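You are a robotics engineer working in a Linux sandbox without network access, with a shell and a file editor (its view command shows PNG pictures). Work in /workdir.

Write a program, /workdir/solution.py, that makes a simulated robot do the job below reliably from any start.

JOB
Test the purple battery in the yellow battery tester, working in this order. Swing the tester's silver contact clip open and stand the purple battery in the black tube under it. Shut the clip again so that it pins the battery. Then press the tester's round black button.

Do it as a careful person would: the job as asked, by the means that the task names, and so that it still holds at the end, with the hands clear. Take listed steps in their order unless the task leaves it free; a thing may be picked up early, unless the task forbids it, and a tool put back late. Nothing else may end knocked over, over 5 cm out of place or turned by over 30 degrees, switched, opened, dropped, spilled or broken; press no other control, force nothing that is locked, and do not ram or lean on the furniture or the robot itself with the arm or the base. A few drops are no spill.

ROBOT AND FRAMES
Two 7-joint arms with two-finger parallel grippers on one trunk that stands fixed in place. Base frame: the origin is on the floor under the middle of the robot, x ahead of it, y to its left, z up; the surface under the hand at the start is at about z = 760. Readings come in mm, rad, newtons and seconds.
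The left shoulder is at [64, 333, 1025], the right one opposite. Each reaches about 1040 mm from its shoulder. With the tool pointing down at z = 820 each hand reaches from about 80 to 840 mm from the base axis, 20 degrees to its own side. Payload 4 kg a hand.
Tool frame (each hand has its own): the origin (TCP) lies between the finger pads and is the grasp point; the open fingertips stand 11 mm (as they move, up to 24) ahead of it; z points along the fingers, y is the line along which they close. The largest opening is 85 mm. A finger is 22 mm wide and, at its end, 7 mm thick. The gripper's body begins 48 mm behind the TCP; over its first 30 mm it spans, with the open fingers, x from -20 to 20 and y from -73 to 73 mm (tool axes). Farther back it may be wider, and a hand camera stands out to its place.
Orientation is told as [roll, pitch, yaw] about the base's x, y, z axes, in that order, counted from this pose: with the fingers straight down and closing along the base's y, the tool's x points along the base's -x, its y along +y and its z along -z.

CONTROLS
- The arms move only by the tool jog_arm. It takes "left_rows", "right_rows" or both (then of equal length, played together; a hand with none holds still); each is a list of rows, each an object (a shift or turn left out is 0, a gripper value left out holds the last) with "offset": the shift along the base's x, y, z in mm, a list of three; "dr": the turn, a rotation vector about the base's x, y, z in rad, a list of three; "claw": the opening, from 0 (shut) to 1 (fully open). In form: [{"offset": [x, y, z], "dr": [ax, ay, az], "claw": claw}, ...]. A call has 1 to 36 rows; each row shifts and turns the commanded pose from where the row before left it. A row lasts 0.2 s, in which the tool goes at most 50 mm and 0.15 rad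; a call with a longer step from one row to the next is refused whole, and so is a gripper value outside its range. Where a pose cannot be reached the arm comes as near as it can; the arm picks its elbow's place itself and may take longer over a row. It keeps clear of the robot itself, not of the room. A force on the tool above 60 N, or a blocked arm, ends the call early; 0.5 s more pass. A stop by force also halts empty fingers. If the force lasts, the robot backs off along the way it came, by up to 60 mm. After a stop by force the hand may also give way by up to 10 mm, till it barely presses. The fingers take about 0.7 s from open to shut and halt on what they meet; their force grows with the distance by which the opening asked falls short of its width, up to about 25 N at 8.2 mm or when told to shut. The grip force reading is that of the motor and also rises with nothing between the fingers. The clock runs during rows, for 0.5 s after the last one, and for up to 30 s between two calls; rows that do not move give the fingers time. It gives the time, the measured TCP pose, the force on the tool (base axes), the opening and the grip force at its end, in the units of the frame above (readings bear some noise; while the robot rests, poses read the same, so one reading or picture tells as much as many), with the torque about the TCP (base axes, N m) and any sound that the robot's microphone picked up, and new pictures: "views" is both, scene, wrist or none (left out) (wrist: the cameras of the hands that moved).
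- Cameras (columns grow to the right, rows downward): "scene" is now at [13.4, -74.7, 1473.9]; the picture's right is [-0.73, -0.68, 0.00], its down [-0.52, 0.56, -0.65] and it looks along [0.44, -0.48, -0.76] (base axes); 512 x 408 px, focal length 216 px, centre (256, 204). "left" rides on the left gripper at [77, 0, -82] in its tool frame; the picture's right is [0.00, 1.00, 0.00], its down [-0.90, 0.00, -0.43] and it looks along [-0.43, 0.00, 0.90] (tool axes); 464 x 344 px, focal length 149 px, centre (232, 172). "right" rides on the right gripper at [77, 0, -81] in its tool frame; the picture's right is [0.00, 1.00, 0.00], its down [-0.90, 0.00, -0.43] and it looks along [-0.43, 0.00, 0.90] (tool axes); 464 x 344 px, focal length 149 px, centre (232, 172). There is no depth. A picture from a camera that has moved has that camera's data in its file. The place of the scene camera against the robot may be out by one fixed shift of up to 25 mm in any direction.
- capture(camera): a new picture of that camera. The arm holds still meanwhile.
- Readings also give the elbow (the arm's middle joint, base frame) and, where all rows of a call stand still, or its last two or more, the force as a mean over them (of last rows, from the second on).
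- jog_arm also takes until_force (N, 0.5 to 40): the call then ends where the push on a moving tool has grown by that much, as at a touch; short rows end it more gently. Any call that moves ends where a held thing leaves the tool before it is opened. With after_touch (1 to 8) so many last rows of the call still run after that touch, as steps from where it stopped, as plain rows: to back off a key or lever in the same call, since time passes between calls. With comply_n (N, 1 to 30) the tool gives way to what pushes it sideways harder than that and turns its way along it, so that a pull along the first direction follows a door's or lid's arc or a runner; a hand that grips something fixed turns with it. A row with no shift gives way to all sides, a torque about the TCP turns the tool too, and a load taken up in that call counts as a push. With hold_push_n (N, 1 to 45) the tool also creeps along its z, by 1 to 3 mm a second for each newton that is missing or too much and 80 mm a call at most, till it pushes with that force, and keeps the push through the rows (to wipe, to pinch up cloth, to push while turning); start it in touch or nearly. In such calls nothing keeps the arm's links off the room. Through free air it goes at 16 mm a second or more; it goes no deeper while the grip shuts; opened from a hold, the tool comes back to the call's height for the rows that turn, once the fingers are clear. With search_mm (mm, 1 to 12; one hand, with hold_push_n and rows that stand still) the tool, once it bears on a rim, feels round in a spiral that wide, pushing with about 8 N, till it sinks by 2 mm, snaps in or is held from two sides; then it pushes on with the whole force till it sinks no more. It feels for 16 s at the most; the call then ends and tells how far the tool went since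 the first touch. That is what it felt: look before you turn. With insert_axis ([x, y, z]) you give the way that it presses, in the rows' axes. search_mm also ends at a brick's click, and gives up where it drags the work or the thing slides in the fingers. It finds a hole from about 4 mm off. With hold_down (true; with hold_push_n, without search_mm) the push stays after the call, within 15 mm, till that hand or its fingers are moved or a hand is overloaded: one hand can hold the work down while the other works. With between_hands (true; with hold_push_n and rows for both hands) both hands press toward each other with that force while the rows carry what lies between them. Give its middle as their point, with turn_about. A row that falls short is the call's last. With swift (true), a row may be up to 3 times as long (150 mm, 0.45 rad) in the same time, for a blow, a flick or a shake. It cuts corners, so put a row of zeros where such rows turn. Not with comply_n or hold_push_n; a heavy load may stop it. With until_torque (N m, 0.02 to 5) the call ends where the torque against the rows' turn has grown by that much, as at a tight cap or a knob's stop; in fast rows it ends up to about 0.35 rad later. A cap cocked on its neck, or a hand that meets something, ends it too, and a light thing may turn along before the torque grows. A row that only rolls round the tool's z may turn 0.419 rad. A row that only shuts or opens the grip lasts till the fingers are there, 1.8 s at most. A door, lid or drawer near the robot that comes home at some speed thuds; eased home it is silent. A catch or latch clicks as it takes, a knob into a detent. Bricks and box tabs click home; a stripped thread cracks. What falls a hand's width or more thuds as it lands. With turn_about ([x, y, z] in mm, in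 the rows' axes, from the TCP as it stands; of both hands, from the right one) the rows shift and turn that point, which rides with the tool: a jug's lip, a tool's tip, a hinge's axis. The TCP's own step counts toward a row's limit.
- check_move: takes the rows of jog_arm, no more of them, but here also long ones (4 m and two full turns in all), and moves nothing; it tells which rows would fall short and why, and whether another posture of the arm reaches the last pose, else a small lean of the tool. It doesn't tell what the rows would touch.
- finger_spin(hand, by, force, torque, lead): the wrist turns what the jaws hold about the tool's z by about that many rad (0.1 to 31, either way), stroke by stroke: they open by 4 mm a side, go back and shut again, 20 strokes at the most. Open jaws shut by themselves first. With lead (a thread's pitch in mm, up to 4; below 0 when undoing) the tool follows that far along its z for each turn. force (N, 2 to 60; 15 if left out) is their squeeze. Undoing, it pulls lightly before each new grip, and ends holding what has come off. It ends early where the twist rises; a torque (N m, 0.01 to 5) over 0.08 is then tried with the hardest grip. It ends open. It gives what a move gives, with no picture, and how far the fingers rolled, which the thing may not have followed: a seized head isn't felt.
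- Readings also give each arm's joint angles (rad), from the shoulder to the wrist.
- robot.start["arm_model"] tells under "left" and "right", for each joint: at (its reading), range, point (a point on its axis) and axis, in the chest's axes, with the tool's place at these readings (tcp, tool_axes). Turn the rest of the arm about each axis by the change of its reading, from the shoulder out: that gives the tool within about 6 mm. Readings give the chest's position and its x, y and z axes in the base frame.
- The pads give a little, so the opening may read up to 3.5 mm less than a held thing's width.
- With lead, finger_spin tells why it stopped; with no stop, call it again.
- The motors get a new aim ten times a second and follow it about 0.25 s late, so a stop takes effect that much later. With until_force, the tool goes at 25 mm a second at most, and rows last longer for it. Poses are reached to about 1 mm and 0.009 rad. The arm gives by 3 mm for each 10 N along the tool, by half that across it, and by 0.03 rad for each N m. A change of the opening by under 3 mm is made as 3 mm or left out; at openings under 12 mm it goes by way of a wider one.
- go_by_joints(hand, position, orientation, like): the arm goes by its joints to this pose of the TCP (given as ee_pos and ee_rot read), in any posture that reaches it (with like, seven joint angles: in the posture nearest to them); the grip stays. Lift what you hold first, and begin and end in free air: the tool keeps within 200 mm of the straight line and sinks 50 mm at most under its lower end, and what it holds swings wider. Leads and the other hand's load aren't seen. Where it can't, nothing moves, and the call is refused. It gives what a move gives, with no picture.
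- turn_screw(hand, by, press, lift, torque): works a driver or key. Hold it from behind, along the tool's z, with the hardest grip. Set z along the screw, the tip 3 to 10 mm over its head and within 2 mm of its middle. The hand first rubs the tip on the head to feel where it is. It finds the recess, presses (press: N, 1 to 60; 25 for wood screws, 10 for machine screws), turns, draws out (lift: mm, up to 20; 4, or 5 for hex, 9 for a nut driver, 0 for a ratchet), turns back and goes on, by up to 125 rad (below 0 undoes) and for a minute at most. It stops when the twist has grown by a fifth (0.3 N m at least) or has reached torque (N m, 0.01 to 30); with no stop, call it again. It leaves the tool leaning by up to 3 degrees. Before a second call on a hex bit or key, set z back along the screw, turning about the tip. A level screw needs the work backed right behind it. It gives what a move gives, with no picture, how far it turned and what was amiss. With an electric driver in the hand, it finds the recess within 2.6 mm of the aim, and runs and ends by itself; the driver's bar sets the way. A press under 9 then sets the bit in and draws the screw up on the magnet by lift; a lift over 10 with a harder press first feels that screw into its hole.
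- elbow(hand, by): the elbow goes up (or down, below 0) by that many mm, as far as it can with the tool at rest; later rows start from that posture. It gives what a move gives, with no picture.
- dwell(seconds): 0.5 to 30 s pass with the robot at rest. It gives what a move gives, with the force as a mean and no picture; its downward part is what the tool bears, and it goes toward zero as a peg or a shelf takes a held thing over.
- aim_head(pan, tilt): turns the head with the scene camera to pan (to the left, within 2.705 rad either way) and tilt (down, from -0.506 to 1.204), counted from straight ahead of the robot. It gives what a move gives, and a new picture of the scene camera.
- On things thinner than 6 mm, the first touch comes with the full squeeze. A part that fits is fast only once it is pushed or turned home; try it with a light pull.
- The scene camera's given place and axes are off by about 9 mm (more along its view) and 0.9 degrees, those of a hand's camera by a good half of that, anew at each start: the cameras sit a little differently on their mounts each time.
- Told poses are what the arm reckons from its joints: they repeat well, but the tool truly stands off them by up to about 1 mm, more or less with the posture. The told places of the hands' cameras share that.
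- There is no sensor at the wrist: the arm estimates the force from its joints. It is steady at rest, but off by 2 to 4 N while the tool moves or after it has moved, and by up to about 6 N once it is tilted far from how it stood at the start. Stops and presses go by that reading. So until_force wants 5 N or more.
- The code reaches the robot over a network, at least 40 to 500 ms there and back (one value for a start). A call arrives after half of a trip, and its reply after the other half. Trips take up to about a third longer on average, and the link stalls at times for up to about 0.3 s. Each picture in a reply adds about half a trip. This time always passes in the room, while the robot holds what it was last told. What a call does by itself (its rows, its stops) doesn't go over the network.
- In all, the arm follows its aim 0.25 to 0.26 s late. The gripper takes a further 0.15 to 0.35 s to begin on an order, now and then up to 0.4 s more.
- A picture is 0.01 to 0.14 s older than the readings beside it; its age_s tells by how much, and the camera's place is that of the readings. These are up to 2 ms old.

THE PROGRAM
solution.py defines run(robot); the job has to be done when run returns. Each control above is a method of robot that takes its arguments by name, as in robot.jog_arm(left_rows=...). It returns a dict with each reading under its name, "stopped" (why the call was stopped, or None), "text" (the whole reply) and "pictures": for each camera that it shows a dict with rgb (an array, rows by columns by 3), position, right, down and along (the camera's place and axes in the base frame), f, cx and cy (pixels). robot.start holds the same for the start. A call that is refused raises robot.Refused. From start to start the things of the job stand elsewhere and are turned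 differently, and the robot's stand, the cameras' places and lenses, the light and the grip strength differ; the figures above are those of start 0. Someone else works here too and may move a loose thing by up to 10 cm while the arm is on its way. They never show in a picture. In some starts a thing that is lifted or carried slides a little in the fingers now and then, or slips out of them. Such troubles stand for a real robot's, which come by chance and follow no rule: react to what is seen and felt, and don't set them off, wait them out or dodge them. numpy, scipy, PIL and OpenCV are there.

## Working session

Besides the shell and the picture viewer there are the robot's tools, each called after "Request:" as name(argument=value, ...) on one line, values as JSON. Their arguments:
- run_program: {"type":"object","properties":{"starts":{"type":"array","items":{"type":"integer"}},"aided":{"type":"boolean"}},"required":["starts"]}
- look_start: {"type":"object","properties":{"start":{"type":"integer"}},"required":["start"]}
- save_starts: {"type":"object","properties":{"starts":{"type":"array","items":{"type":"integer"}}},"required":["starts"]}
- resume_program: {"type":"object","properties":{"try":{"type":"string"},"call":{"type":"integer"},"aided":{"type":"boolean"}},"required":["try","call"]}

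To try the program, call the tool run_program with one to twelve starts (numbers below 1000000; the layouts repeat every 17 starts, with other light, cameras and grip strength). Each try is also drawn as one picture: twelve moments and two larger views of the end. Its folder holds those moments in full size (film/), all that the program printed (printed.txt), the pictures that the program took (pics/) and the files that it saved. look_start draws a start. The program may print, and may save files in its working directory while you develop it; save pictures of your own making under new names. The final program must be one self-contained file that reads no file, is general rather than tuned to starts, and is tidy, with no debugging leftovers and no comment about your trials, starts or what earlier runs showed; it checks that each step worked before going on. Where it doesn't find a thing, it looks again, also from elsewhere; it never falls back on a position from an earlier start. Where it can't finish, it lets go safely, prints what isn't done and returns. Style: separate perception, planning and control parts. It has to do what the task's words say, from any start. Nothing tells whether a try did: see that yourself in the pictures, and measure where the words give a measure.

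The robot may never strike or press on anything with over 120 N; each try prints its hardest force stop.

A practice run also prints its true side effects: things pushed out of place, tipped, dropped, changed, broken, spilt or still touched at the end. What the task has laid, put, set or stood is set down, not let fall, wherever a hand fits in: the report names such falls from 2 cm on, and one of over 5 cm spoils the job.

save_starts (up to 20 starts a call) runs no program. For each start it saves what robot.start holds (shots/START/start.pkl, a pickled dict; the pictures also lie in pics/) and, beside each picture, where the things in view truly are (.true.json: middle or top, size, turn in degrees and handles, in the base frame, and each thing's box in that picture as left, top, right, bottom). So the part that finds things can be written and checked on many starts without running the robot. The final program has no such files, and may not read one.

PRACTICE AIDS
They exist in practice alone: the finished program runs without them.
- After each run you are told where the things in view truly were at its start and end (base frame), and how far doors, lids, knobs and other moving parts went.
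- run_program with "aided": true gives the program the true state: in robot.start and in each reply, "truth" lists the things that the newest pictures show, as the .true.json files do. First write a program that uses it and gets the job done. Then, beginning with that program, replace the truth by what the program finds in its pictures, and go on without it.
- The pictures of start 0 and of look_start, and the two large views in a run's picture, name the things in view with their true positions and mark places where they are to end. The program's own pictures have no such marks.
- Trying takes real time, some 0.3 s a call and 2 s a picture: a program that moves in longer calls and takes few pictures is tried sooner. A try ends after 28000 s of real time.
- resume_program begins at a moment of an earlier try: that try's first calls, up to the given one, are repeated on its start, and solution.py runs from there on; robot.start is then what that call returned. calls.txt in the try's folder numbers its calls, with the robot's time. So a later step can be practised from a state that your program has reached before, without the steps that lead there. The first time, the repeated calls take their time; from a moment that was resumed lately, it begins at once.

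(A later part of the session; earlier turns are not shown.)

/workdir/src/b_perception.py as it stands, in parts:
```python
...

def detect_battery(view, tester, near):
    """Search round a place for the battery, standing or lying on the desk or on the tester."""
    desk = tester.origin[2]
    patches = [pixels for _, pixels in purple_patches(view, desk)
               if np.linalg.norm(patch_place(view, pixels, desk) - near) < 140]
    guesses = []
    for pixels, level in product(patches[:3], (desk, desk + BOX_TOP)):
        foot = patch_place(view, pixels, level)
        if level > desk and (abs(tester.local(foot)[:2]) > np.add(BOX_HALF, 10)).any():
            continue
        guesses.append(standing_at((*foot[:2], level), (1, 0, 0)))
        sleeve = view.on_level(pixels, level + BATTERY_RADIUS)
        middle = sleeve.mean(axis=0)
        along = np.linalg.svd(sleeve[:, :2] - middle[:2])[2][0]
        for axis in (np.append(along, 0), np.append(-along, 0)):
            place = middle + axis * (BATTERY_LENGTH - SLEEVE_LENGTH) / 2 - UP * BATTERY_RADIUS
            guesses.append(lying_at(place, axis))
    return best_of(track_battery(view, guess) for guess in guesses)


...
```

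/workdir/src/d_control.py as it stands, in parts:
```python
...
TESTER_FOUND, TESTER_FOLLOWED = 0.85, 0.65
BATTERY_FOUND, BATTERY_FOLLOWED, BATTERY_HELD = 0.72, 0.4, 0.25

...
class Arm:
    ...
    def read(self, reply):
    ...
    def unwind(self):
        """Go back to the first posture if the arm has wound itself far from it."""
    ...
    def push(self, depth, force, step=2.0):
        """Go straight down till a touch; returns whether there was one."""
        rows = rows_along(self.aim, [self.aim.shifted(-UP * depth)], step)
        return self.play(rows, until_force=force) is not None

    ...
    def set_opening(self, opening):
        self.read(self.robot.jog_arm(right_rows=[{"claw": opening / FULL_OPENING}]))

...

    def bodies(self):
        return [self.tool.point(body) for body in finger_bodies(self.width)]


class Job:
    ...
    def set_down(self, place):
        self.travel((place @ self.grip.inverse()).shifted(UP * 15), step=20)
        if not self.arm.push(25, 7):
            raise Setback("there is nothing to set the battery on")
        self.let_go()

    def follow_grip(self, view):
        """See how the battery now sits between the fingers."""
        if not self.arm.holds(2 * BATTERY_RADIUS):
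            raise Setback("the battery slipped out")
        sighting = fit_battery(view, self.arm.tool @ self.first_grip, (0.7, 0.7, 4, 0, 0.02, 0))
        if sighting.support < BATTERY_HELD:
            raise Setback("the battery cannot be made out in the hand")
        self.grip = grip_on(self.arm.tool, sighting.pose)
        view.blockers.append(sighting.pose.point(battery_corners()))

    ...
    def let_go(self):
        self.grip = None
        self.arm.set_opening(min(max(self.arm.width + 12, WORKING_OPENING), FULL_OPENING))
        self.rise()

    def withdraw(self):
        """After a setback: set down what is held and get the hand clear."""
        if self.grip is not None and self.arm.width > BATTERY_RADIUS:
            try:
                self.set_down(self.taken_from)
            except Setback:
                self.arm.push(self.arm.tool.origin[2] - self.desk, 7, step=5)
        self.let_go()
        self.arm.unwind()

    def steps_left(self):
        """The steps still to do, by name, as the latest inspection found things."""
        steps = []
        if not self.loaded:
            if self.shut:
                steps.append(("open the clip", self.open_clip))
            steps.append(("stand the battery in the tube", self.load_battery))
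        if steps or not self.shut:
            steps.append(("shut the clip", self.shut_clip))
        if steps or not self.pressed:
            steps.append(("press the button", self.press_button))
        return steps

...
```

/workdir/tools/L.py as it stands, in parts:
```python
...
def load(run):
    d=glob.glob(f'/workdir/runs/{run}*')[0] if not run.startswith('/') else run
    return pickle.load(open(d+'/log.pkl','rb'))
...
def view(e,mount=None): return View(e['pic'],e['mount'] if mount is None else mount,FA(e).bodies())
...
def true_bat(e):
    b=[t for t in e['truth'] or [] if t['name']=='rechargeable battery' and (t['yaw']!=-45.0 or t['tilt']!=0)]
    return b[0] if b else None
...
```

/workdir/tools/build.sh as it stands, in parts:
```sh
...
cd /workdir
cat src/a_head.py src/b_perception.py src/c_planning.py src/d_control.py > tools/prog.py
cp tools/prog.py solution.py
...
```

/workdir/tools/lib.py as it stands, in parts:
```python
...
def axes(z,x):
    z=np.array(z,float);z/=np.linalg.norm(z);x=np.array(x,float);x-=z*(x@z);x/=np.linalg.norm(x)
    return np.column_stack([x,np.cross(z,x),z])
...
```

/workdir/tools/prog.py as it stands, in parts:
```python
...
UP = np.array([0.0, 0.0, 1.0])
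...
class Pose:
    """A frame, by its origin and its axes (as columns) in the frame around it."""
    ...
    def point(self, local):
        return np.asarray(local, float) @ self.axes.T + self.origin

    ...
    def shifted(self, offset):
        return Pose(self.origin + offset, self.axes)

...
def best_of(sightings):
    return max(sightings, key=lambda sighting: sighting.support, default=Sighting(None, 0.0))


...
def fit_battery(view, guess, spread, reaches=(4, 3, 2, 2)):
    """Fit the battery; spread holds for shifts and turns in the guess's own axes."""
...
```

Request:
run_program(starts=[10,11,12,13], aided=true)

```text
start 10: the program ran to its end; ended at 237 s after 164 calls; force stops 0; side effects: none; picture: runs/017_start10/film.png
truly, at the start (base frame, mm): tester contact clip middle [422.0, -492.0, 840.0], turned to -0.0 degrees (shut 0.0, open 100.0); rechargeable battery middle [351.0, -459.0, 785.0], turned -67.0 degrees; tester well top [423.0, -491.0, 790.0], turned -45.0 degrees; test button middle [457.0, -535.0, 791.0], slid to -0.0 (shut 0.0, open 2.0); battery tester middle [436.0, -520.0, 799.0], turned -45.0 degrees; rechargeable battery middle [252.0, -535.0, 785.0], turned -45.0 degrees; rechargeable battery middle [767.0, -279.0, 785.0], turned -45.0 degrees; rechargeable battery middle [799.0, -247.0, 785.0], turned -45.0 degrees; play button middle [548.0, -760.0, 803.0], slid to -0.0 (shut 0.0, open 2.0); erase button middle [521.0, -787.0, 803.0], slid to -0.0 (shut 0.0, open 2.0); stapler arm middle [242.0, -778.0, 801.0], turned to -0.0 degrees (shut 0.0, open 9.0); answering machine middle [580.0, -764.0, 781.0], turned -135.0 degrees; blunt pencil middle [654.0, -443.0, 764.0], turned -135.0 degrees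; stapler middle [240.0, -778.0, 776.0], turned -25.0 degrees; blunt pencil middle [667.0, -456.0, 764.0], turned -135.0 degrees
truly, at the end (base frame, mm): tester contact clip middle [421.0, -491.0, 841.0], turned to 3.8 degrees (shut 0.0, open 100.0); rechargeable battery middle [421.0, -489.0, 815.0], turned -48.0 degrees; tester well top [422.0, -489.0, 790.0], turned -46.0 degrees; test button middle [456.0, -534.0, 791.0], slid to -0.0 (shut 0.0, open 2.0); battery tester middle [435.0, -519.0, 799.0], turned -46.0 degrees; rechargeable battery middle [252.0, -535.0, 785.0], turned -45.0 degrees; play button middle [548.0, -760.0, 803.0], slid to -0.0 (shut 0.0, open 2.0); erase button middle [521.0, -787.0, 803.0], slid to -0.0 (shut 0.0, open 2.0); blunt pencil middle [654.0, -443.0, 764.0], turned -135.0 degrees; answering machine middle [580.0, -764.0, 781.0], turned -135.0 degrees; blunt pencil middle [667.0, -456.0, 764.0], turned -135.0 degrees; rechargeable battery middle [767.0, -279.0, 785.0], turned -45.0 degrees; blunt pencil middle [680.0, -469.0, 764.0], turned -135.0 degrees; rechargeable battery middle [799.0, -247.0, 785.0], turned -45.0 degrees; stapler middle [240.0, -778.0, 776.0], turned -25.0 degrees; blunt pencil middle [692.0, -482.0, 764.0], turned -135.0 degrees
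truly, parts that move: tester contact clip turns from 0 (shut) to 100 (open) degrees: -0 at the start, -0 to 100 on the way, 3.8 at the end; test button slides from 0 (shut) to 2 (open) mm: -0 at the start, -0 to 2 on the way, -0 at the end; play button slides from 0 (shut) to 2 (open) mm: -0 at the start, -0 to -0 on the way, -0 at the end; erase button slides from 0 (shut) to 2 (open) mm: -0 at the start, -0 to -0 on the way, -0 at the end; stapler arm turns from 0 (shut) to 9 (open) degrees: -0 at the start, -0 to -0 on the way, -0 at the end; shavings drawer slides from 0 (shut) to 50 (open) mm: 0 at the start, 0 to 0 on the way, 0 at the end
Next: open the clip.
INJECT tester [43. 55.  0.]
Setback: the tester was moved.
Next: open the clip.
Next: stand the battery in the tube.
INJECT battery [31. 54.  0.]
Setback: the battery is no longer seen where it was.
Next: stand the battery in the tube.
INJECT tester at insert [37.  8.  0.]
INJECT rim [-3.2 -1.4  0. ]
Next: shut the clip.
INJECT tester [ 71. -31.   0.]
Setback: the tester is no longer where it was.
Next: shut the clip.
Next: press the button.
INJECT tester [ 52. -16.   0.]
Setback: the tester was moved.
Next: press the button.
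Done: the battery is pinned and tested.

start 11: the program ran to its end; ended at 185 s after 132 calls; force stops 0; side effects: none; picture: runs/017_start11/film.png
truly, at the start (base frame, mm): tester contact clip middle [483.0, -479.0, 840.0], turned to -0.0 degrees (shut 0.0, open 100.0); rechargeable battery middle [406.0, -356.0, 785.0], turned -165.0 degrees; tester well top [484.0, -478.0, 790.0], turned -45.0 degrees; test button middle [518.0, -522.0, 791.0], slid to -0.0 (shut 0.0, open 2.0); rechargeable battery middle [313.0, -522.0, 785.0], turned -45.0 degrees; battery tester middle [497.0, -508.0, 799.0], turned -45.0 degrees; stapler arm middle [207.0, -743.0, 801.0], turned to -0.0 degrees (shut 0.0, open 9.0); play button middle [513.0, -725.0, 803.0], slid to -0.0 (shut 0.0, open 2.0); erase button middle [486.0, -751.0, 803.0], slid to -0.0 (shut 0.0, open 2.0); stapler middle [205.0, -742.0, 776.0], turned -25.0 degrees; blunt pencil middle [619.0, -408.0, 764.0], turned -135.0 degrees; blunt pencil middle [632.0, -420.0, 764.0], turned -135.0 degrees; answering machine middle [545.0, -728.0, 781.0], turned -135.0 degrees; blunt pencil middle [644.0, -433.0, 764.0], turned -135.0 degrees; blunt pencil middle [657.0, -446.0, 764.0], turned -135.0 degrees
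truly, at the end (base frame, mm): tester contact clip middle [485.0, -478.0, 841.0], turned to 3.9 degrees (shut 0.0, open 100.0); rechargeable battery middle [485.0, -477.0, 815.0], turned -166.0 degrees; tester well top [486.0, -477.0, 790.0], turned -46.0 degrees; test button middle [519.0, -521.0, 791.0], slid to -0.0 (shut 0.0, open 2.0); battery tester middle [498.0, -507.0, 799.0], turned -46.0 degrees; rechargeable battery middle [313.0, -522.0, 785.0], turned -45.0 degrees; play button middle [513.0, -725.0, 803.0], slid to -0.0 (shut 0.0, open 2.0); blunt pencil middle [619.0, -408.0, 764.0], turned -135.0 degrees; blunt pencil middle [632.0, -420.0, 764.0], turned -135.0 degrees; answering machine middle [545.0, -728.0, 781.0], turned -135.0 degrees; blunt pencil middle [644.0, -433.0, 764.0], turned -135.0 degrees; blunt pencil middle [657.0, -446.0, 764.0], turned -135.0 degrees; fuses drawer middle [740.0, -763.0, 1099.0], slid to 0.0 (shut 0.0, open 125.0); coins drawer middle [646.0, -857.0, 1099.0], slid to 0.0 (shut 0.0, open 125.0); keys drawer middle [834.0, -669.0, 1099.0], slid to 0.0 (shut 0.0, open 125.0); electric pencil sharpener middle [813.0, -459.0, 810.0], turned -135.0 degrees
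truly, parts that move: tester contact clip turns from 0 (shut) to 100 (open) degrees: -0 at the start, -0 to 100 on the way, 3.9 at the end; test button slides from 0 (shut) to 2 (open) mm: -0 at the start, -0 to 2.5 on the way, -0 at the end; stapler arm turns from 0 (shut) to 9 (open) degrees: -0 at the start, -0 to -0 on the way, -0 at the end; play button slides from 0 (shut) to 2 (open) mm: -0 at the start, -0 to -0 on the way, -0 at the end; erase button slides from 0 (shut) to 2 (open) mm: -0 at the start, -0 to -0 on the way, -0 at the end; shavings drawer slides from 0 (shut) to 50 (open) mm: 0 at the start, 0 to 0 on the way, 0 at the end; fuses drawer slides from 0 (shut) to 125 (open) mm: 0 at the start, 0 to 0 on the way, 0 at the end; keys drawer slides from 0 (shut) to 125 (open) mm: 0 at the start, 0 to 0 on the way, 0 at the end
Next: open the clip.
INJECT tester [-25. -80.   0.]
Setback: the tester was moved.
Next: open the clip.
Next: stand the battery in the tube.
INJECT battery [-29.  50.   0.]
Setback: the battery is no longer seen where it was.
Next: stand the battery in the tube.
INJECT tester at insert [27. 16.  0.]
INJECT rim [4.4 4.  0. ]
Next: shut the clip.
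Next: press the button.
Done: the battery is pinned and tested.

start 12: the program ran to its end; ended at 209 s after 144 calls; force stops 0; side effects: none; picture: runs/017_start12/film.png
truly, at the start (base frame, mm): tester contact clip middle [475.0, -545.0, 840.0], turned to -0.0 degrees (shut 0.0, open 100.0); rechargeable battery middle [552.0, -324.0, 785.0], turned 79.0 degrees; tester well top [476.0, -544.0, 790.0], turned -45.0 degrees; test button middle [510.0, -587.0, 791.0], slid to -0.0 (shut 0.0, open 2.0); rechargeable battery middle [305.0, -587.0, 785.0], turned -45.0 degrees; battery tester middle [489.0, -573.0, 799.0], turned -45.0 degrees; play button middle [513.0, -725.0, 803.0], slid to -0.0 (shut 0.0, open 2.0); erase button middle [486.0, -751.0, 803.0], slid to -0.0 (shut 0.0, open 2.0); answering machine middle [545.0, -728.0, 781.0], turned -135.0 degrees; stapler arm middle [207.0, -743.0, 801.0], turned to -0.0 degrees (shut 0.0, open 9.0); blunt pencil middle [619.0, -408.0, 764.0], turned -135.0 degrees; blunt pencil middle [632.0, -420.0, 764.0], turned -135.0 degrees; stapler middle [205.0, -742.0, 776.0], turned -25.0 degrees; blunt pencil middle [644.0, -433.0, 764.0], turned -135.0 degrees; blunt pencil middle [657.0, -446.0, 764.0], turned -135.0 degrees; coins drawer middle [646.0, -857.0, 1099.0], slid to 0.0 (shut 0.0, open 125.0)
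truly, at the end (base frame, mm): tester contact clip middle [474.0, -542.0, 841.0], turned to 3.8 degrees (shut 0.0, open 100.0); rechargeable battery middle [475.0, -539.0, 815.0], turned 80.0 degrees; tester well top [475.0, -541.0, 790.0], turned -43.0 degrees; test button middle [510.0, -584.0, 791.0], slid to -0.0 (shut 0.0, open 2.0); battery tester middle [489.0, -570.0, 799.0], turned -43.0 degrees; play button middle [513.0, -725.0, 803.0], slid to -0.0 (shut 0.0, open 2.0); erase button middle [486.0, -751.0, 803.0], slid to -0.0 (shut 0.0, open 2.0); rechargeable battery middle [305.0, -587.0, 785.0], turned -45.0 degrees; answering machine middle [545.0, -728.0, 781.0], turned -135.0 degrees; coins drawer middle [646.0, -857.0, 1099.0], slid to 0.0 (shut 0.0, open 125.0); fuses drawer middle [740.0, -763.0, 1099.0], slid to 0.0 (shut 0.0, open 125.0); blunt pencil middle [632.0, -420.0, 764.0], turned -135.0 degrees; blunt pencil middle [644.0, -433.0, 764.0], turned -135.0 degrees; blunt pencil middle [619.0, -408.0, 764.0], turned -135.0 degrees; blunt pencil middle [657.0, -446.0, 764.0], turned -135.0 degrees; buttons drawer middle [552.0, -951.0, 1099.0], slid to 0.0 (shut 0.0, open 125.0)
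truly, parts that move: tester contact clip turns from 0 (shut) to 100 (open) degrees: -0 at the start, -0 to 100 on the way, 3.8 at the end; test button slides from 0 (shut) to 2 (open) mm: -0 at the start, -0 to 2.5 on the way, -0 at the end; play button slides from 0 (shut) to 2 (open) mm: -0 at the start, -0 to -0 on the way, -0 at the end; erase button slides from 0 (shut) to 2 (open) mm: -0 at the start, -0 to -0 on the way, -0 at the end; stapler arm turns from 0 (shut) to 9 (open) degrees: -0 at the start, -0 to -0 on the way, -0 at the end; coins drawer slides from 0 (shut) to 125 (open) mm: 0 at the start, 0 to 0 on the way, 0 at the end; shavings drawer slides from 0 (shut) to 50 (open) mm: 0 at the start, 0 to 0 on the way, 0 at the end; fuses drawer slides from 0 (shut) to 125 (open) mm: 0 at the start, 0 to 0 on the way, 0 at the end
Next: open the clip.
INJECT tester [ 32. -47.   0.]
Setback: the tester was moved.
Next: open the clip.
Next: stand the battery in the tube.
INJECT battery [10.  0.  0.]
Setback: the battery is no longer seen where it was.
Next: stand the battery in the tube.
INJECT tester at insert [-61.  60.   0.]
INJECT rim [0.4 3.  0. ]
Next: shut the clip.
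INJECT tester [12. -9.  0.]
Setback: the tester was moved.
Next: shut the clip.
Next: press the button.
INJECT tester [-15. -13.   0.]
Setback: the tester was moved.
Next: press the button.
Done: the battery is pinned and tested.

start 13: the program ran to its end; ended at 226 s after 167 calls; force stops 0; side effects: none; picture: runs/017_start13/film.png
truly, at the start (base frame, mm): tester contact clip middle [339.0, -623.0, 840.0], turned to -0.0 degrees (shut 0.0, open 100.0); rechargeable battery middle [509.0, -389.0, 785.0], turned -136.0 degrees; tester well top [340.0, -622.0, 790.0], turned -45.0 degrees; test button middle [374.0, -666.0, 791.0], slid to -0.0 (shut 0.0, open 2.0); battery tester middle [352.0, -652.0, 799.0], turned -45.0 degrees; play button middle [478.0, -760.0, 803.0], slid to -0.0 (shut 0.0, open 2.0); erase button middle [451.0, -787.0, 803.0], slid to -0.0 (shut 0.0, open 2.0); fuses drawer middle [705.0, -798.0, 1099.0], slid to 0.0 (shut 0.0, open 125.0); blunt pencil middle [584.0, -443.0, 764.0], turned -135.0 degrees; blunt pencil middle [596.0, -456.0, 764.0], turned -135.0 degrees; blunt pencil middle [609.0, -469.0, 764.0], turned -135.0 degrees; blunt pencil middle [622.0, -481.0, 764.0], turned -135.0 degrees; coins drawer middle [611.0, -892.0, 1099.0], slid to 0.0 (shut 0.0, open 125.0); answering machine middle [509.0, -763.0, 781.0], turned -135.0 degrees; rechargeable battery middle [169.0, -666.0, 785.0], turned -45.0 degrees; keys drawer middle [799.0, -704.0, 1099.0], slid to 0.0 (shut 0.0, open 125.0)
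truly, at the end (base frame, mm): tester contact clip middle [339.0, -622.0, 841.0], turned to 3.9 degrees (shut 0.0, open 100.0); rechargeable battery middle [340.0, -622.0, 815.0], turned -136.0 degrees; tester well top [340.0, -621.0, 790.0], turned -44.0 degrees; test button middle [375.0, -664.0, 791.0], slid to -0.0 (shut 0.0, open 2.0); battery tester middle [353.0, -651.0, 799.0], turned -44.0 degrees; erase button middle [451.0, -787.0, 803.0], slid to -0.0 (shut 0.0, open 2.0); play button middle [478.0, -760.0, 803.0], slid to -0.0 (shut 0.0, open 2.0); rechargeable battery middle [169.0, -666.0, 785.0], turned -45.0 degrees; stapler middle [170.0, -778.0, 776.0], turned -25.0 degrees; answering machine middle [509.0, -763.0, 781.0], turned -135.0 degrees; coins drawer middle [611.0, -892.0, 1099.0], slid to 0.0 (shut 0.0, open 125.0); buttons drawer middle [517.0, -986.0, 1099.0], slid to 0.0 (shut 0.0, open 125.0); desk calendar middle [446.0, -983.0, 825.0], turned -145.0 degrees; fuses drawer middle [705.0, -798.0, 1099.0], slid to 0.0 (shut 0.0, open 125.0); blunt pencil middle [584.0, -443.0, 764.0], turned -135.0 degrees; blunt pencil middle [596.0, -456.0, 764.0], turned -135.0 degrees
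truly, parts that move: tester contact clip turns from 0 (shut) to 100 (open) degrees: -0 at the start, -0 to 100 on the way, 3.9 at the end; test button slides from 0 (shut) to 2 (open) mm: -0 at the start, -0 to 2.5 on the way, -0 at the end; play button slides from 0 (shut) to 2 (open) mm: -0 at the start, -0 to -0 on the way, -0 at the end; erase button slides from 0 (shut) to 2 (open) mm: -0 at the start, -0 to -0 on the way, -0 at the end; fuses drawer slides from 0 (shut) to 125 (open) mm: 0 at the start, 0 to 0 on the way, 0 at the end; coins drawer slides from 0 (shut) to 125 (open) mm: 0 at the start, 0 to 0 on the way, 0 at the end; keys drawer slides from 0 (shut) to 125 (open) mm: 0 at the start, 0 to 0 on the way, 0 at the end; stapler arm turns from 0 (shut) to 9 (open) degrees: -0 at the start, -0 to -0 on the way, -0 at the end
Next: open the clip.
INJECT tester [25. 79.  0.]
Setback: the tester is no longer where it was.
Next: open the clip.
Next: stand the battery in the tube.
INJECT battery [-24.  62.   0.]
Setback: the battery is no longer seen where it was.
Next: stand the battery in the tube.
INJECT tester at insert [36.  9.  0.]
INJECT rim [2.3 4.5 0. ]
Next: shut the clip.
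INJECT tester [-60. -55.   0.]
Setback: the tester is no longer where it was.
Next: shut the clip.
Next: press the button.
INJECT tester [-12. -58.   0.]
Setback: the tester was moved.
Next: press the button.
Done: the battery is pinned and tested.
```

```bash
cd /workdir && export OMP_NUM_THREADS=1 OPENBLAS_NUM_THREADS=1 && cat > tools/t6.py <<'EOF'
import sys;sys.path.insert(0,'/workdir/tools')
from L import *
res={}
for d in sorted(sum((glob.glob(f'/workdir/runs/{a}*') for a in sys.argv[1:]),[])):
    L,C=load(d); g0=None
    for i,e in enumerate(L):
        if 'follow_battery' in e['tag']: g0=None
        if 'line_up' not in e['tag'] or e['width']<8 or not e['grip']: continue
        g0=g0 or e['grip']; v=view(e); G=Pose(*e['tool'])@Pose(*g0); b=true_bat(e)
        if not b: continue
        kind='slant' if abs(Pose(*e['tool']).axes[2,2])<0.9 else 'up'
        for off in (0,5,9,14):
            H=G.shifted(G.axes[:,2]*off)
            fits=[fit_battery(v,H.shifted(-H.axes[:,2]*s),(.7,.7,4,0,.02,0)) for s in (0,6,12)]
            err=lambda f:f.pose.point(UP*25)[2]-b['centre'][2]
            res.setdefault((kind,off),[]).append((err(fits[0]),fits[0].support,err(best_of(fits)),best_of(fits).support))
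for k,v in res.items():
    v=np.array(v); print(k,len(v),'single: bad',(abs(v[:,0])>3).sum(),'max',abs(v[:,0]).max().round(1),'minsup',v[:,1].min().round(2),'| multi: bad',(abs(v[:,2])>3).sum(),'max',abs(v[:,2]).max().round(1),'minsup',v[:,3].min().round(2))
EOF
python tools/t6.py 011 012 014 016 017
```

```text
('up', 0) 70 single: bad 0 max 2.2 minsup 0.49 | multi: bad 0 max 2.2 minsup 0.49
('up', 5) 70 single: bad 5 max 9.9 minsup 0.23 | multi: bad 0 max 2.4 minsup 0.49
('up', 9) 70 single: bad 36 max 14.2 minsup 0.1 | multi: bad 0 max 2.7 minsup 0.49
('up', 14) 70 single: bad 70 max 16.2 minsup 0.0 | multi: bad 1 max 4.3 minsup 0.46
('slant', 0) 29 single: bad 1 max 4.9 minsup 0.39 | multi: bad 1 max 4.9 minsup 0.39
('slant', 5) 29 single: bad 6 max 8.8 minsup 0.24 | multi: bad 1 max 4.9 minsup 0.39
('slant', 9) 29 single: bad 29 max 11.8 minsup 0.28 | multi: bad 2 max 11.8 minsup 0.42
('slant', 14) 29 single: bad 29 max 17.4 minsup 0.12 | multi: bad 3 max 11.9 minsup 0.42
```

```bash
cd /workdir && python - <<'EOF'
p='src/b_perception.py'; s=open(p).read()
s=s.replace('''def detect_battery(view''','''def track_held_battery(view, grasped):
    """Find the battery between the fingers, where it may have slid since it was grasped."""
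    guesses = [grasped.shifted(-slide * grasped.axes[:, 2]) for slide in (0, 5, 10, 15)]
    return best_of(fit_battery(view, guess, (0.7, 0.7, 4, 0, 0.02, 0)) for guess in guesses)


def detect_battery(view''')
s=s.replace("np.linalg.svd(sleeve[:, :2] - middle[:2])[2][0]","np.linalg.svd(sleeve[:, :2] - middle[:2], full_matrices=False)[2][0]")
open(p,'w').write(s)
p='src/d_control.py'; s=open(p).read()
s=s.replace("fit_battery(view, self.arm.tool @ self.first_grip, (0.7, 0.7, 4, 0, 0.02, 0))","track_held_battery(view, self.arm.tool @ self.first_grip)")
s=s.replace("BATTERY_HELD = 0.72, 0.4, 0.25","BATTERY_HELD = 0.72, 0.4, 0.3")
old=s[s.index('    def withdraw(self):'):s.index('    def steps_left(')]
new='''    def withdraw(self):
        """After a setback: set down what is held and get the hand clear."""
        if self.grip is not None and self.arm.still_grips():
            try:
                self.set_down(self.taken_from)
            except Setback:
                self.arm.push(self.arm.tool.origin[2] - self.desk, 7, step=5)
        self.let_go()
        self.arm.unwind()

'''
s=s.replace(old,new)
s=s.replace('''    def bodies(self):''','''    def still_grips(self):
        self.set_opening(0)
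        return self.width > 5

    def bodies(self):''')
open(p,'w').write(s)
EOF
tools/build.sh && awk 'length>100' solution.py; python -m pyflakes solution.py 2>&1 | head; python - <<'EOF'
import re
s=open('/workdir/solution.py').read()
names=set(re.findall(r'def (\w+)',s))|set(re.findall(r'\b([A-Z][A-Z_]+)\b',s))
print([n for n in names if len(re.findall(r'\b'+n+r'\b',s))<2])
EOF
tools/build.sh dev
```

```text
python3.13: No module named pyflakes
['__matmul__', 'QJ']
```

Request:
run_program(starts=[108,109,110,111,112,113,114,115,116,117,118,119])

```text
start 108: the program ran to its end; ended at 148 s after 97 calls; force stops 0; side effects: none; picture: runs/018_start108/film.png
truly, at the start (base frame, mm): tester contact clip middle [506.0, -526.0, 840.0], turned to -0.0 degrees (shut 0.0, open 100.0); rechargeable battery middle [497.0, -314.0, 785.0], turned -76.0 degrees; tester well top [507.0, -525.0, 790.0], turned -45.0 degrees; test button middle [541.0, -569.0, 791.0], slid to -0.0 (shut 0.0, open 2.0); rechargeable battery middle [336.0, -569.0, 785.0], turned -45.0 degrees; battery tester middle [520.0, -555.0, 799.0], turned -45.0 degrees; stapler arm middle [242.0, -778.0, 801.0], turned to -0.0 degrees (shut 0.0, open 9.0); blunt pencil middle [654.0, -443.0, 764.0], turned -135.0 degrees; play button middle [548.0, -760.0, 803.0], slid to -0.0 (shut 0.0, open 2.0); stapler middle [241.0, -778.0, 776.0], turned -25.0 degrees; blunt pencil middle [667.0, -456.0, 764.0], turned -135.0 degrees; erase button middle [521.0, -787.0, 803.0], slid to -0.0 (shut 0.0, open 2.0)
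truly, at the end (base frame, mm): tester contact clip middle [505.0, -527.0, 841.0], turned to 3.9 degrees (shut 0.0, open 100.0); rechargeable battery middle [505.0, -526.0, 815.0], turned -75.0 degrees; tester well top [506.0, -526.0, 790.0], turned -42.0 degrees; test button middle [542.0, -568.0, 791.0], slid to -0.0 (shut 0.0, open 2.0); battery tester middle [520.0, -555.0, 799.0], turned -42.0 degrees; rechargeable battery middle [336.0, -569.0, 785.0], turned -45.0 degrees; play button middle [548.0, -760.0, 803.0], slid to -0.0 (shut 0.0, open 2.0); erase button middle [521.0, -787.0, 803.0], slid to -0.0 (shut 0.0, open 2.0); answering machine middle [580.0, -763.0, 781.0], turned -135.0 degrees; blunt pencil middle [654.0, -443.0, 764.0], turned -135.0 degrees; blunt pencil middle [667.0, -456.0, 764.0], turned -135.0 degrees; blunt pencil middle [680.0, -469.0, 764.0], turned -135.0 degrees; blunt pencil middle [692.0, -481.0, 764.0], turned -135.0 degrees; fuses drawer middle [775.0, -798.0, 1099.0], slid to 0.0 (shut 0.0, open 125.0); coins drawer middle [681.0, -892.0, 1099.0], slid to 0.0 (shut 0.0, open 125.0); keys drawer middle [869.0, -704.0, 1099.0], slid to 0.0 (shut 0.0, open 125.0)
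truly, parts that move: tester contact clip turns from 0 (shut) to 100 (open) degrees: -0 at the start, -0 to 100 on the way, 3.9 at the end; test button slides from 0 (shut) to 2 (open) mm: -0 at the start, -0 to 2.5 on the way, -0 at the end; stapler arm turns from 0 (shut) to 9 (open) degrees: -0 at the start, -0 to -0 on the way, -0 at the end; play button slides from 0 (shut) to 2 (open) mm: -0 at the start, -0 to -0 on the way, -0 at the end; erase button slides from 0 (shut) to 2 (open) mm: -0 at the start, -0 to -0 on the way, -0 at the end; shavings drawer slides from 0 (shut) to 50 (open) mm: 0 at the start, 0 to 0 on the way, 0 at the end; fuses drawer slides from 0 (shut) to 125 (open) mm: 0 at the start, 0 to 0 on the way, 0 at the end; keys drawer slides from 0 (shut) to 125 (open) mm: 0 at the start, 0 to 0 on the way, 0 at the end
Next: open the clip.
Next: stand the battery in the tube.
Next: shut the clip.
Next: press the button.
Done: the battery is pinned and tested.

start 109: the program ran to its end; ended at 163 s after 113 calls; force stops 0; side effects: none; picture: runs/018_start109/film.png
truly, at the start (base frame, mm): tester contact clip middle [387.0, -574.0, 840.0], turned to -0.0 degrees (shut 0.0, open 100.0); rechargeable battery middle [255.0, -501.0, 785.0], turned -171.0 degrees; tester well top [388.0, -573.0, 790.0], turned -45.0 degrees; test button middle [422.0, -617.0, 791.0], slid to -0.0 (shut 0.0, open 2.0); battery tester middle [401.0, -603.0, 799.0], turned -45.0 degrees; rechargeable battery middle [217.0, -617.0, 785.0], turned -45.0 degrees; play button middle [478.0, -760.0, 803.0], slid to -0.0 (shut 0.0, open 2.0); erase button middle [451.0, -787.0, 803.0], slid to -0.0 (shut 0.0, open 2.0); blunt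 pencil middle [584.0, -443.0, 764.0], turned -135.0 degrees; answering machine middle [509.0, -763.0, 781.0], turned -135.0 degrees; blunt pencil middle [596.0, -456.0, 764.0], turned -135.0 degrees; blunt pencil middle [609.0, -469.0, 764.0], turned -135.0 degrees; blunt pencil middle [622.0, -481.0, 764.0], turned -135.0 degrees; stapler arm middle [171.0, -778.0, 801.0], turned to -0.0 degrees (shut 0.0, open 9.0); stapler middle [170.0, -778.0, 776.0], turned -25.0 degrees; rechargeable battery middle [697.0, -279.0, 785.0], turned -45.0 degrees
truly, at the end (base frame, mm): tester contact clip middle [388.0, -574.0, 841.0], turned to 3.8 degrees (shut 0.0, open 100.0); rechargeable battery middle [389.0, -573.0, 815.0], turned -171.0 degrees; tester well top [389.0, -573.0, 790.0], turned -44.0 degrees; test button middle [423.0, -616.0, 791.0], slid to -0.0 (shut 0.0, open 2.0); battery tester middle [402.0, -602.0, 799.0], turned -44.0 degrees; play button middle [478.0, -760.0, 803.0], slid to -0.0 (shut 0.0, open 2.0); erase button middle [451.0, -787.0, 803.0], slid to -0.0 (shut 0.0, open 2.0); rechargeable battery middle [217.0, -617.0, 785.0], turned -45.0 degrees; answering machine middle [509.0, -763.0, 781.0], turned -135.0 degrees; coins drawer middle [611.0, -892.0, 1099.0], slid to 0.0 (shut 0.0, open 125.0); blunt pencil middle [584.0, -443.0, 764.0], turned -135.0 degrees; blunt pencil middle [596.0, -456.0, 764.0], turned -135.0 degrees; blunt pencil middle [609.0, -469.0, 764.0], turned -135.0 degrees; fuses drawer middle [705.0, -798.0, 1099.0], slid to 0.0 (shut 0.0, open 125.0); blunt pencil middle [622.0, -481.0, 764.0], turned -135.0 degrees; buttons drawer middle [517.0, -986.0, 1099.0], slid to 0.0 (shut 0.0, open 125.0)
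truly, parts that move: tester contact clip turns from 0 (shut) to 100 (open) degrees: -0 at the start, -0 to 100 on the way, 3.8 at the end; test button slides from 0 (shut) to 2 (open) mm: -0 at the start, -0 to 2.5 on the way, -0 at the end; play button slides from 0 (shut) to 2 (open) mm: -0 at the start, -0 to -0 on the way, -0 at the end; erase button slides from 0 (shut) to 2 (open) mm: -0 at the start, -0 to -0 on the way, -0 at the end; stapler arm turns from 0 (shut) to 9 (open) degrees: -0 at the start, -0 to -0 on the way, -0 at the end; shavings drawer slides from 0 (shut) to 50 (open) mm: 0 at the start, 0 to 0 on the way, 0 at the end; coins drawer slides from 0 (shut) to 125 (open) mm: 0 at the start, 0 to 0 on the way, 0 at the end; fuses drawer slides from 0 (shut) to 125 (open) mm: 0 at the start, 0 to 0 on the way, 0 at the end
Next: open the clip.
Setback: the swing was stopped: stopped in row 8 (right hand): the held thing left the tool; the commanded pose is now the measured one.
Next: open the clip.
Next: stand the battery in the tube.
Next: shut the clip.
Next: press the button.
Done: the battery is pinned and tested.

start 110: the program ran to its end; ended at 164 s after 97 calls; force stops 0; side effects: none; picture: runs/018_start110/film.png
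truly, at the start (base frame, mm): tester contact clip middle [453.0, -523.0, 840.0], turned to -0.0 degrees (shut 0.0, open 100.0); rechargeable battery middle [494.0, -386.0, 785.0], turned -151.0 degrees; tester well top [454.0, -522.0, 790.0], turned -45.0 degrees; test button middle [488.0, -566.0, 791.0], slid to -0.0 (shut 0.0, open 2.0); battery tester middle [467.0, -552.0, 799.0], turned -45.0 degrees; rechargeable battery middle [283.0, -566.0, 785.0], turned -45.0 degrees; blunt pencil middle [654.0, -443.0, 764.0], turned -135.0 degrees; blunt pencil middle [667.0, -456.0, 764.0], turned -135.0 degrees; blunt pencil middle [680.0, -469.0, 764.0], turned -135.0 degrees; blunt pencil middle [692.0, -482.0, 764.0], turned -135.0 degrees; play button middle [548.0, -760.0, 803.0], slid to -0.0 (shut 0.0, open 2.0); erase button middle [521.0, -787.0, 803.0], slid to -0.0 (shut 0.0, open 2.0)
truly, at the end (base frame, mm): tester contact clip middle [452.0, -524.0, 841.0], turned to 3.8 degrees (shut 0.0, open 100.0); rechargeable battery middle [453.0, -524.0, 815.0], turned -150.0 degrees; tester well top [453.0, -522.0, 790.0], turned -43.0 degrees; test button middle [489.0, -565.0, 791.0], slid to -0.0 (shut 0.0, open 2.0); battery tester middle [467.0, -552.0, 799.0], turned -43.0 degrees; rechargeable battery middle [283.0, -566.0, 785.0], turned -45.0 degrees; play button middle [548.0, -760.0, 803.0], slid to -0.0 (shut 0.0, open 2.0); erase button middle [521.0, -787.0, 803.0], slid to -0.0 (shut 0.0, open 2.0); answering machine middle [580.0, -764.0, 781.0], turned -135.0 degrees; blunt pencil middle [654.0, -443.0, 764.0], turned -135.0 degrees; blunt pencil middle [667.0, -456.0, 764.0], turned -135.0 degrees; blunt pencil middle [680.0, -469.0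, 764.0], turned -135.0 degrees; blunt pencil middle [692.0, -482.0, 764.0], turned -135.0 degrees; coins drawer middle [681.0, -892.0, 1099.0], slid to 0.0 (shut 0.0, open 125.0); fuses drawer middle [775.0, -798.0, 1099.0], slid to 0.0 (shut 0.0, open 125.0); buttons drawer middle [587.0, -986.0, 1099.0], slid to 0.0 (shut 0.0, open 125.0)
truly, parts that move: tester contact clip turns from 0 (shut) to 100 (open) degrees: -0 at the start, -0 to 100 on the way, 3.8 at the end; test button slides from 0 (shut) to 2 (open) mm: -0 at the start, -0 to 2.1 on the way, -0 at the end; play button slides from 0 (shut) to 2 (open) mm: -0 at the start, -0 to -0 on the way, -0 at the end; erase button slides from 0 (shut) to 2 (open) mm: -0 at the start, -0 to -0 on the way, -0 at the end; stapler arm turns from 0 (shut) to 9 (open) degrees: -0 at the start, -0 to -0 on the way, -0 at the end; shavings drawer slides from 0 (shut) to 50 (open) mm: 0 at the start, 0 to 0 on the way, 0 at the end; fuses drawer slides from 0 (shut) to 125 (open) mm: 0 at the start, 0 to 0 on the way, 0 at the end; coins drawer slides from 0 (shut) to 125 (open) mm: 0 at the start, 0 to 0 on the way, 0 at the end
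Next: open the clip.
Next: stand the battery in the tube.
Next: shut the clip.
Next: press the button.
Done: the battery is pinned and tested.

start 111: the program ran to its end; ended at 130 s after 97 calls; force stops 0; side effects: none; picture: runs/018_start111/film.png
truly, at the start (base frame, mm): tester contact clip middle [514.0, -584.0, 840.0], turned to -0.0 degrees (shut 0.0, open 100.0); rechargeable battery middle [474.0, -424.0, 785.0], turned -87.0 degrees; tester well top [515.0, -583.0, 790.0], turned -45.0 degrees; test button middle [549.0, -626.0, 791.0], slid to -0.0 (shut 0.0, open 2.0); rechargeable battery middle [344.0, -626.0, 785.0], turned -45.0 degrees; battery tester middle [528.0, -612.0, 799.0], turned -45.0 degrees; play button middle [548.0, -760.0, 803.0], slid to -0.0 (shut 0.0, open 2.0); stapler arm middle [242.0, -778.0, 801.0], turned to -0.0 degrees (shut 0.0, open 9.0); erase button middle [521.0, -787.0, 803.0], slid to -0.0 (shut 0.0, open 2.0); stapler middle [240.0, -778.0, 776.0], turned -25.0 degrees; blunt pencil middle [654.0, -443.0, 764.0], turned -135.0 degrees; answering machine middle [580.0, -764.0, 781.0], turned -135.0 degrees
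truly, at the end (base frame, mm): tester contact clip middle [514.0, -584.0, 841.0], turned to 3.9 degrees (shut 0.0, open 100.0); rechargeable battery middle [516.0, -584.0, 815.0], turned -88.0 degrees; tester well top [515.0, -583.0, 790.0], turned -45.0 degrees; test button middle [549.0, -627.0, 791.0], slid to -0.0 (shut 0.0, open 2.0); battery tester middle [528.0, -613.0, 799.0], turned -45.0 degrees; play button middle [548.0, -760.0, 803.0], slid to -0.0 (shut 0.0, open 2.0); erase button middle [521.0, -787.0, 803.0], slid to -0.0 (shut 0.0, open 2.0); answering machine middle [580.0, -764.0, 781.0], turned -135.0 degrees; rechargeable battery middle [344.0, -626.0, 785.0], turned -45.0 degrees; coins drawer middle [681.0, -892.0, 1099.0], slid to 0.0 (shut 0.0, open 125.0); fuses drawer middle [775.0, -798.0, 1099.0], slid to 0.0 (shut 0.0, open 125.0); blunt pencil middle [667.0, -456.0, 764.0], turned -135.0 degrees; blunt pencil middle [680.0, -469.0, 764.0], turned -135.0 degrees; blunt pencil middle [654.0, -443.0, 764.0], turned -135.0 degrees; blunt pencil middle [692.0, -482.0, 764.0], turned -135.0 degrees; buttons drawer middle [587.0, -986.0, 1099.0], slid to 0.0 (shut 0.0, open 125.0)
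truly, parts that move: tester contact clip turns from 0 (shut) to 100 (open) degrees: -0 at the start, -0 to 100 on the way, 3.9 at the end; test button slides from 0 (shut) to 2 (open) mm: -0 at the start, -0 to 2.5 on the way, -0 at the end; play button slides from 0 (shut) to 2 (open) mm: -0 at the start, -0 to -0 on the way, -0 at the end; stapler arm turns from 0 (shut) to 9 (open) degrees: -0 at the start, -0 to -0 on the way, -0 at the end; erase button slides from 0 (shut) to 2 (open) mm: -0 at the start, -0 to -0 on the way, -0 at the end; shavings drawer slides from 0 (shut) to 50 (open) mm: 0 at the start, 0 to 0 on the way, 0 at the end; fuses drawer slides from 0 (shut) to 125 (open) mm: 0 at the start, 0 to 0 on the way, 0 at the end; coins drawer slides from 0 (shut) to 125 (open) mm: 0 at the start, 0 to 0 on the way, 0 at the end
Next: open the clip.
Next: stand the battery in the tube.
Next: shut the clip.
Next: press the button.
Done: the battery is pinned and tested.

start 112: the program ran to its end; ended at 152 s after 97 calls; force stops 0; side effects: none; picture: runs/018_start112/film.png
truly, at the start (base frame, mm): tester contact clip middle [422.0, -492.0, 840.0], turned to -0.0 degrees (shut 0.0, open 100.0); rechargeable battery middle [352.0, -459.0, 785.0], turned -67.0 degrees; tester well top [423.0, -491.0, 790.0], turned -45.0 degrees; test button middle [457.0, -534.0, 791.0], slid to -0.0 (shut 0.0, open 2.0); battery tester middle [436.0, -520.0, 799.0], turned -45.0 degrees; rechargeable battery middle [252.0, -534.0, 785.0], turned -45.0 degrees; blunt pencil middle [654.0, -443.0, 764.0], turned -135.0 degrees; blunt pencil middle [667.0, -456.0, 764.0], turned -135.0 degrees; blunt pencil middle [680.0, -469.0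, 764.0], turned -135.0 degrees; blunt pencil middle [692.0, -481.0, 764.0], turned -135.0 degrees; play button middle [548.0, -760.0, 803.0], slid to -0.0 (shut 0.0, open 2.0); erase button middle [521.0, -787.0, 803.0], slid to -0.0 (shut 0.0, open 2.0); answering machine middle [580.0, -763.0, 781.0], turned -135.0 degrees; stapler arm middle [242.0, -778.0, 801.0], turned to -0.0 degrees (shut 0.0, open 9.0)
truly, at the end (base frame, mm): tester contact clip middle [423.0, -490.0, 841.0], turned to 3.8 degrees (shut 0.0, open 100.0); rechargeable battery middle [424.0, -489.0, 815.0], turned -45.0 degrees; tester well top [424.0, -489.0, 790.0], turned -42.0 degrees; test button middle [460.0, -531.0, 791.0], slid to -0.0 (shut 0.0, open 2.0); battery tester middle [438.0, -518.0, 799.0], turned -42.0 degrees; rechargeable battery middle [252.0, -534.0, 785.0], turned -45.0 degrees; play button middle [548.0, -760.0, 803.0], slid to -0.0 (shut 0.0, open 2.0); erase button middle [521.0, -787.0, 803.0], slid to -0.0 (shut 0.0, open 2.0); blunt pencil middle [654.0, -443.0, 764.0], turned -135.0 degrees; answering machine middle [580.0, -763.0, 781.0], turned -135.0 degrees; blunt pencil middle [667.0, -456.0, 764.0], turned -135.0 degrees; blunt pencil middle [680.0, -469.0, 764.0], turned -135.0 degrees; blunt pencil middle [692.0, -481.0, 764.0], turned -135.0 degrees; coins drawer middle [681.0, -892.0, 1099.0], slid to 0.0 (shut 0.0, open 125.0)
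truly, parts that move: tester contact clip turns from 0 (shut) to 100 (open) degrees: -0 at the start, -0 to 100 on the way, 3.8 at the end; test button slides from 0 (shut) to 2 (open) mm: -0 at the start, -0 to 2.5 on the way, -0 at the end; play button slides from 0 (shut) to 2 (open) mm: -0 at the start, -0 to -0 on the way, -0 at the end; erase button slides from 0 (shut) to 2 (open) mm: -0 at the start, -0 to -0 on the way, -0 at the end; stapler arm turns from 0 (shut) to 9 (open) degrees: -0 at the start, -0 to -0 on the way, -0 at the end; shavings drawer slides from 0 (shut) to 50 (open) mm: 0 at the start, 0 to 0 on the way, 0 at the end; coins drawer slides from 0 (shut) to 125 (open) mm: 0 at the start, 0 to 0 on the way, 0 at the end
Next: open the clip.
Next: stand the battery in the tube.
Next: shut the clip.
Next: press the button.
Done: the battery is pinned and tested.

start 113: the program ran to its end; ended at 133 s after 97 calls; force stops 0; side effects: none; picture: runs/018_start113/film.png
truly, at the start (base frame, mm): tester contact clip middle [483.0, -479.0, 840.0], turned to -0.0 degrees (shut 0.0, open 100.0); rechargeable battery middle [406.0, -356.0, 785.0], turned -165.0 degrees; tester well top [484.0, -478.0, 790.0], turned -45.0 degrees; test button middle [518.0, -522.0, 791.0], slid to -0.0 (shut 0.0, open 2.0); rechargeable battery middle [313.0, -522.0, 785.0], turned -45.0 degrees; battery tester middle [496.0, -508.0, 799.0], turned -45.0 degrees; play button middle [513.0, -725.0, 803.0], slid to -0.0 (shut 0.0, open 2.0); erase button middle [486.0, -752.0, 803.0], slid to -0.0 (shut 0.0, open 2.0); coins drawer middle [646.0, -857.0, 1099.0], slid to 0.0 (shut 0.0, open 125.0); stapler arm middle [206.0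, -743.0, 801.0], turned to -0.0 degrees (shut 0.0, open 9.0); answering machine middle [544.0, -728.0, 781.0], turned -135.0 degrees; fuses drawer middle [740.0, -763.0, 1099.0], slid to 0.0 (shut 0.0, open 125.0); buttons drawer middle [552.0, -951.0, 1099.0], slid to 0.0 (shut 0.0, open 125.0); stapler middle [205.0, -742.0, 776.0], turned -25.0 degrees
truly, at the end (base frame, mm): tester contact clip middle [482.0, -479.0, 841.0], turned to 3.8 degrees (shut 0.0, open 100.0); rechargeable battery middle [484.0, -477.0, 815.0], turned -164.0 degrees; tester well top [483.0, -478.0, 790.0], turned -44.0 degrees; test button middle [518.0, -521.0, 791.0], slid to -0.0 (shut 0.0, open 2.0); battery tester middle [496.0, -507.0, 799.0], turned -44.0 degrees; rechargeable battery middle [313.0, -522.0, 785.0], turned -45.0 degrees; play button middle [513.0, -725.0, 803.0], slid to -0.0 (shut 0.0, open 2.0); blunt pencil middle [619.0, -408.0, 764.0], turned -135.0 degrees; answering machine middle [544.0, -728.0, 781.0], turned -135.0 degrees; blunt pencil middle [631.0, -421.0, 764.0], turned -135.0 degrees; blunt pencil middle [644.0, -433.0, 764.0], turned -135.0 degrees; blunt pencil middle [657.0, -446.0, 764.0], turned -135.0 degrees; fuses drawer middle [740.0, -763.0, 1099.0], slid to 0.0 (shut 0.0, open 125.0); coins drawer middle [646.0, -857.0, 1099.0], slid to 0.0 (shut 0.0, open 125.0); keys drawer middle [834.0, -669.0, 1099.0], slid to 0.0 (shut 0.0, open 125.0); electric pencil sharpener middle [813.0, -460.0, 810.0], turned -135.0 degrees
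truly, parts that move: tester contact clip turns from 0 (shut) to 100 (open) degrees: -0 at the start, -0 to 100 on the way, 3.8 at the end; test button slides from 0 (shut) to 2 (open) mm: -0 at the start, -0 to 2.5 on the way, -0 at the end; play button slides from 0 (shut) to 2 (open) mm: -0 at the start, -0 to -0 on the way, -0 at the end; erase button slides from 0 (shut) to 2 (open) mm: -0 at the start, -0 to -0 on the way, -0 at the end; coins drawer slides from 0 (shut) to 125 (open) mm: 0 at the start, 0 to 0 on the way, 0 at the end; stapler arm turns from 0 (shut) to 9 (open) degrees: -0 at the start, -0 to -0 on the way, -0 at the end; fuses drawer slides from 0 (shut) to 125 (open) mm: 0 at the start, 0 to 0 on the way, 0 at the end; buttons drawer slides from 0 (shut) to 125 (open) mm: 0 at the start, 0 to 0 on the way, 0 at the end
Next: open the clip.
Next: stand the battery in the tube.
Next: shut the clip.
Next: press the button.
Done: the battery is pinned and tested.

start 114: the program ran to its end; ended at 170 s after 113 calls; force stops 0; side effects: none; picture: runs/018_start114/film.png
truly, at the start (base frame, mm): tester contact clip middle [475.0, -545.0, 840.0], turned to -0.0 degrees (shut 0.0, open 100.0); rechargeable battery middle [552.0, -324.0, 785.0], turned 79.0 degrees; tester well top [476.0, -544.0, 790.0], turned -45.0 degrees; test button middle [510.0, -587.0, 791.0], slid to -0.0 (shut 0.0, open 2.0); battery tester middle [489.0, -573.0, 799.0], turned -45.0 degrees; play button middle [513.0, -725.0, 803.0], slid to -0.0 (shut 0.0, open 2.0); erase button middle [486.0, -751.0, 803.0], slid to -0.0 (shut 0.0, open 2.0); rechargeable battery middle [305.0, -587.0, 785.0], turned -45.0 degrees; answering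 machine middle [545.0, -728.0, 781.0], turned -135.0 degrees; blunt pencil middle [619.0, -408.0, 764.0], turned -135.0 degrees; blunt pencil middle [632.0, -420.0, 764.0], turned -135.0 degrees; blunt pencil middle [644.0, -433.0, 764.0], turned -135.0 degrees; blunt pencil middle [657.0, -446.0, 764.0], turned -135.0 degrees; fuses drawer middle [740.0, -763.0, 1099.0], slid to 0.0 (shut 0.0, open 125.0); coins drawer middle [646.0, -857.0, 1099.0], slid to 0.0 (shut 0.0, open 125.0); stapler arm middle [207.0, -743.0, 801.0], turned to -0.0 degrees (shut 0.0, open 9.0)
truly, at the end (base frame, mm): tester contact clip middle [476.0, -540.0, 841.0], turned to 3.9 degrees (shut 0.0, open 100.0); rechargeable battery middle [477.0, -539.0, 815.0], turned 80.0 degrees; tester well top [477.0, -539.0, 790.0], turned -40.0 degrees; test button middle [515.0, -580.0, 791.0], slid to -0.0 (shut 0.0, open 2.0); battery tester middle [492.0, -568.0, 799.0], turned -40.0 degrees; play button middle [513.0, -725.0, 803.0], slid to -0.0 (shut 0.0, open 2.0); erase button middle [486.0, -751.0, 803.0], slid to -0.0 (shut 0.0, open 2.0); rechargeable battery middle [305.0, -587.0, 785.0], turned -45.0 degrees; answering machine middle [545.0, -728.0, 781.0], turned -135.0 degrees; coins drawer middle [646.0, -857.0, 1099.0], slid to 0.0 (shut 0.0, open 125.0); fuses drawer middle [740.0, -763.0, 1099.0], slid to 0.0 (shut 0.0, open 125.0); blunt pencil middle [632.0, -420.0, 764.0], turned -135.0 degrees; blunt pencil middle [644.0, -433.0, 764.0], turned -135.0 degrees; blunt pencil middle [619.0, -408.0, 764.0], turned -135.0 degrees; blunt pencil middle [657.0, -446.0, 764.0], turned -135.0 degrees; buttons drawer middle [552.0, -951.0, 1099.0], slid to 0.0 (shut 0.0, open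 125.0)
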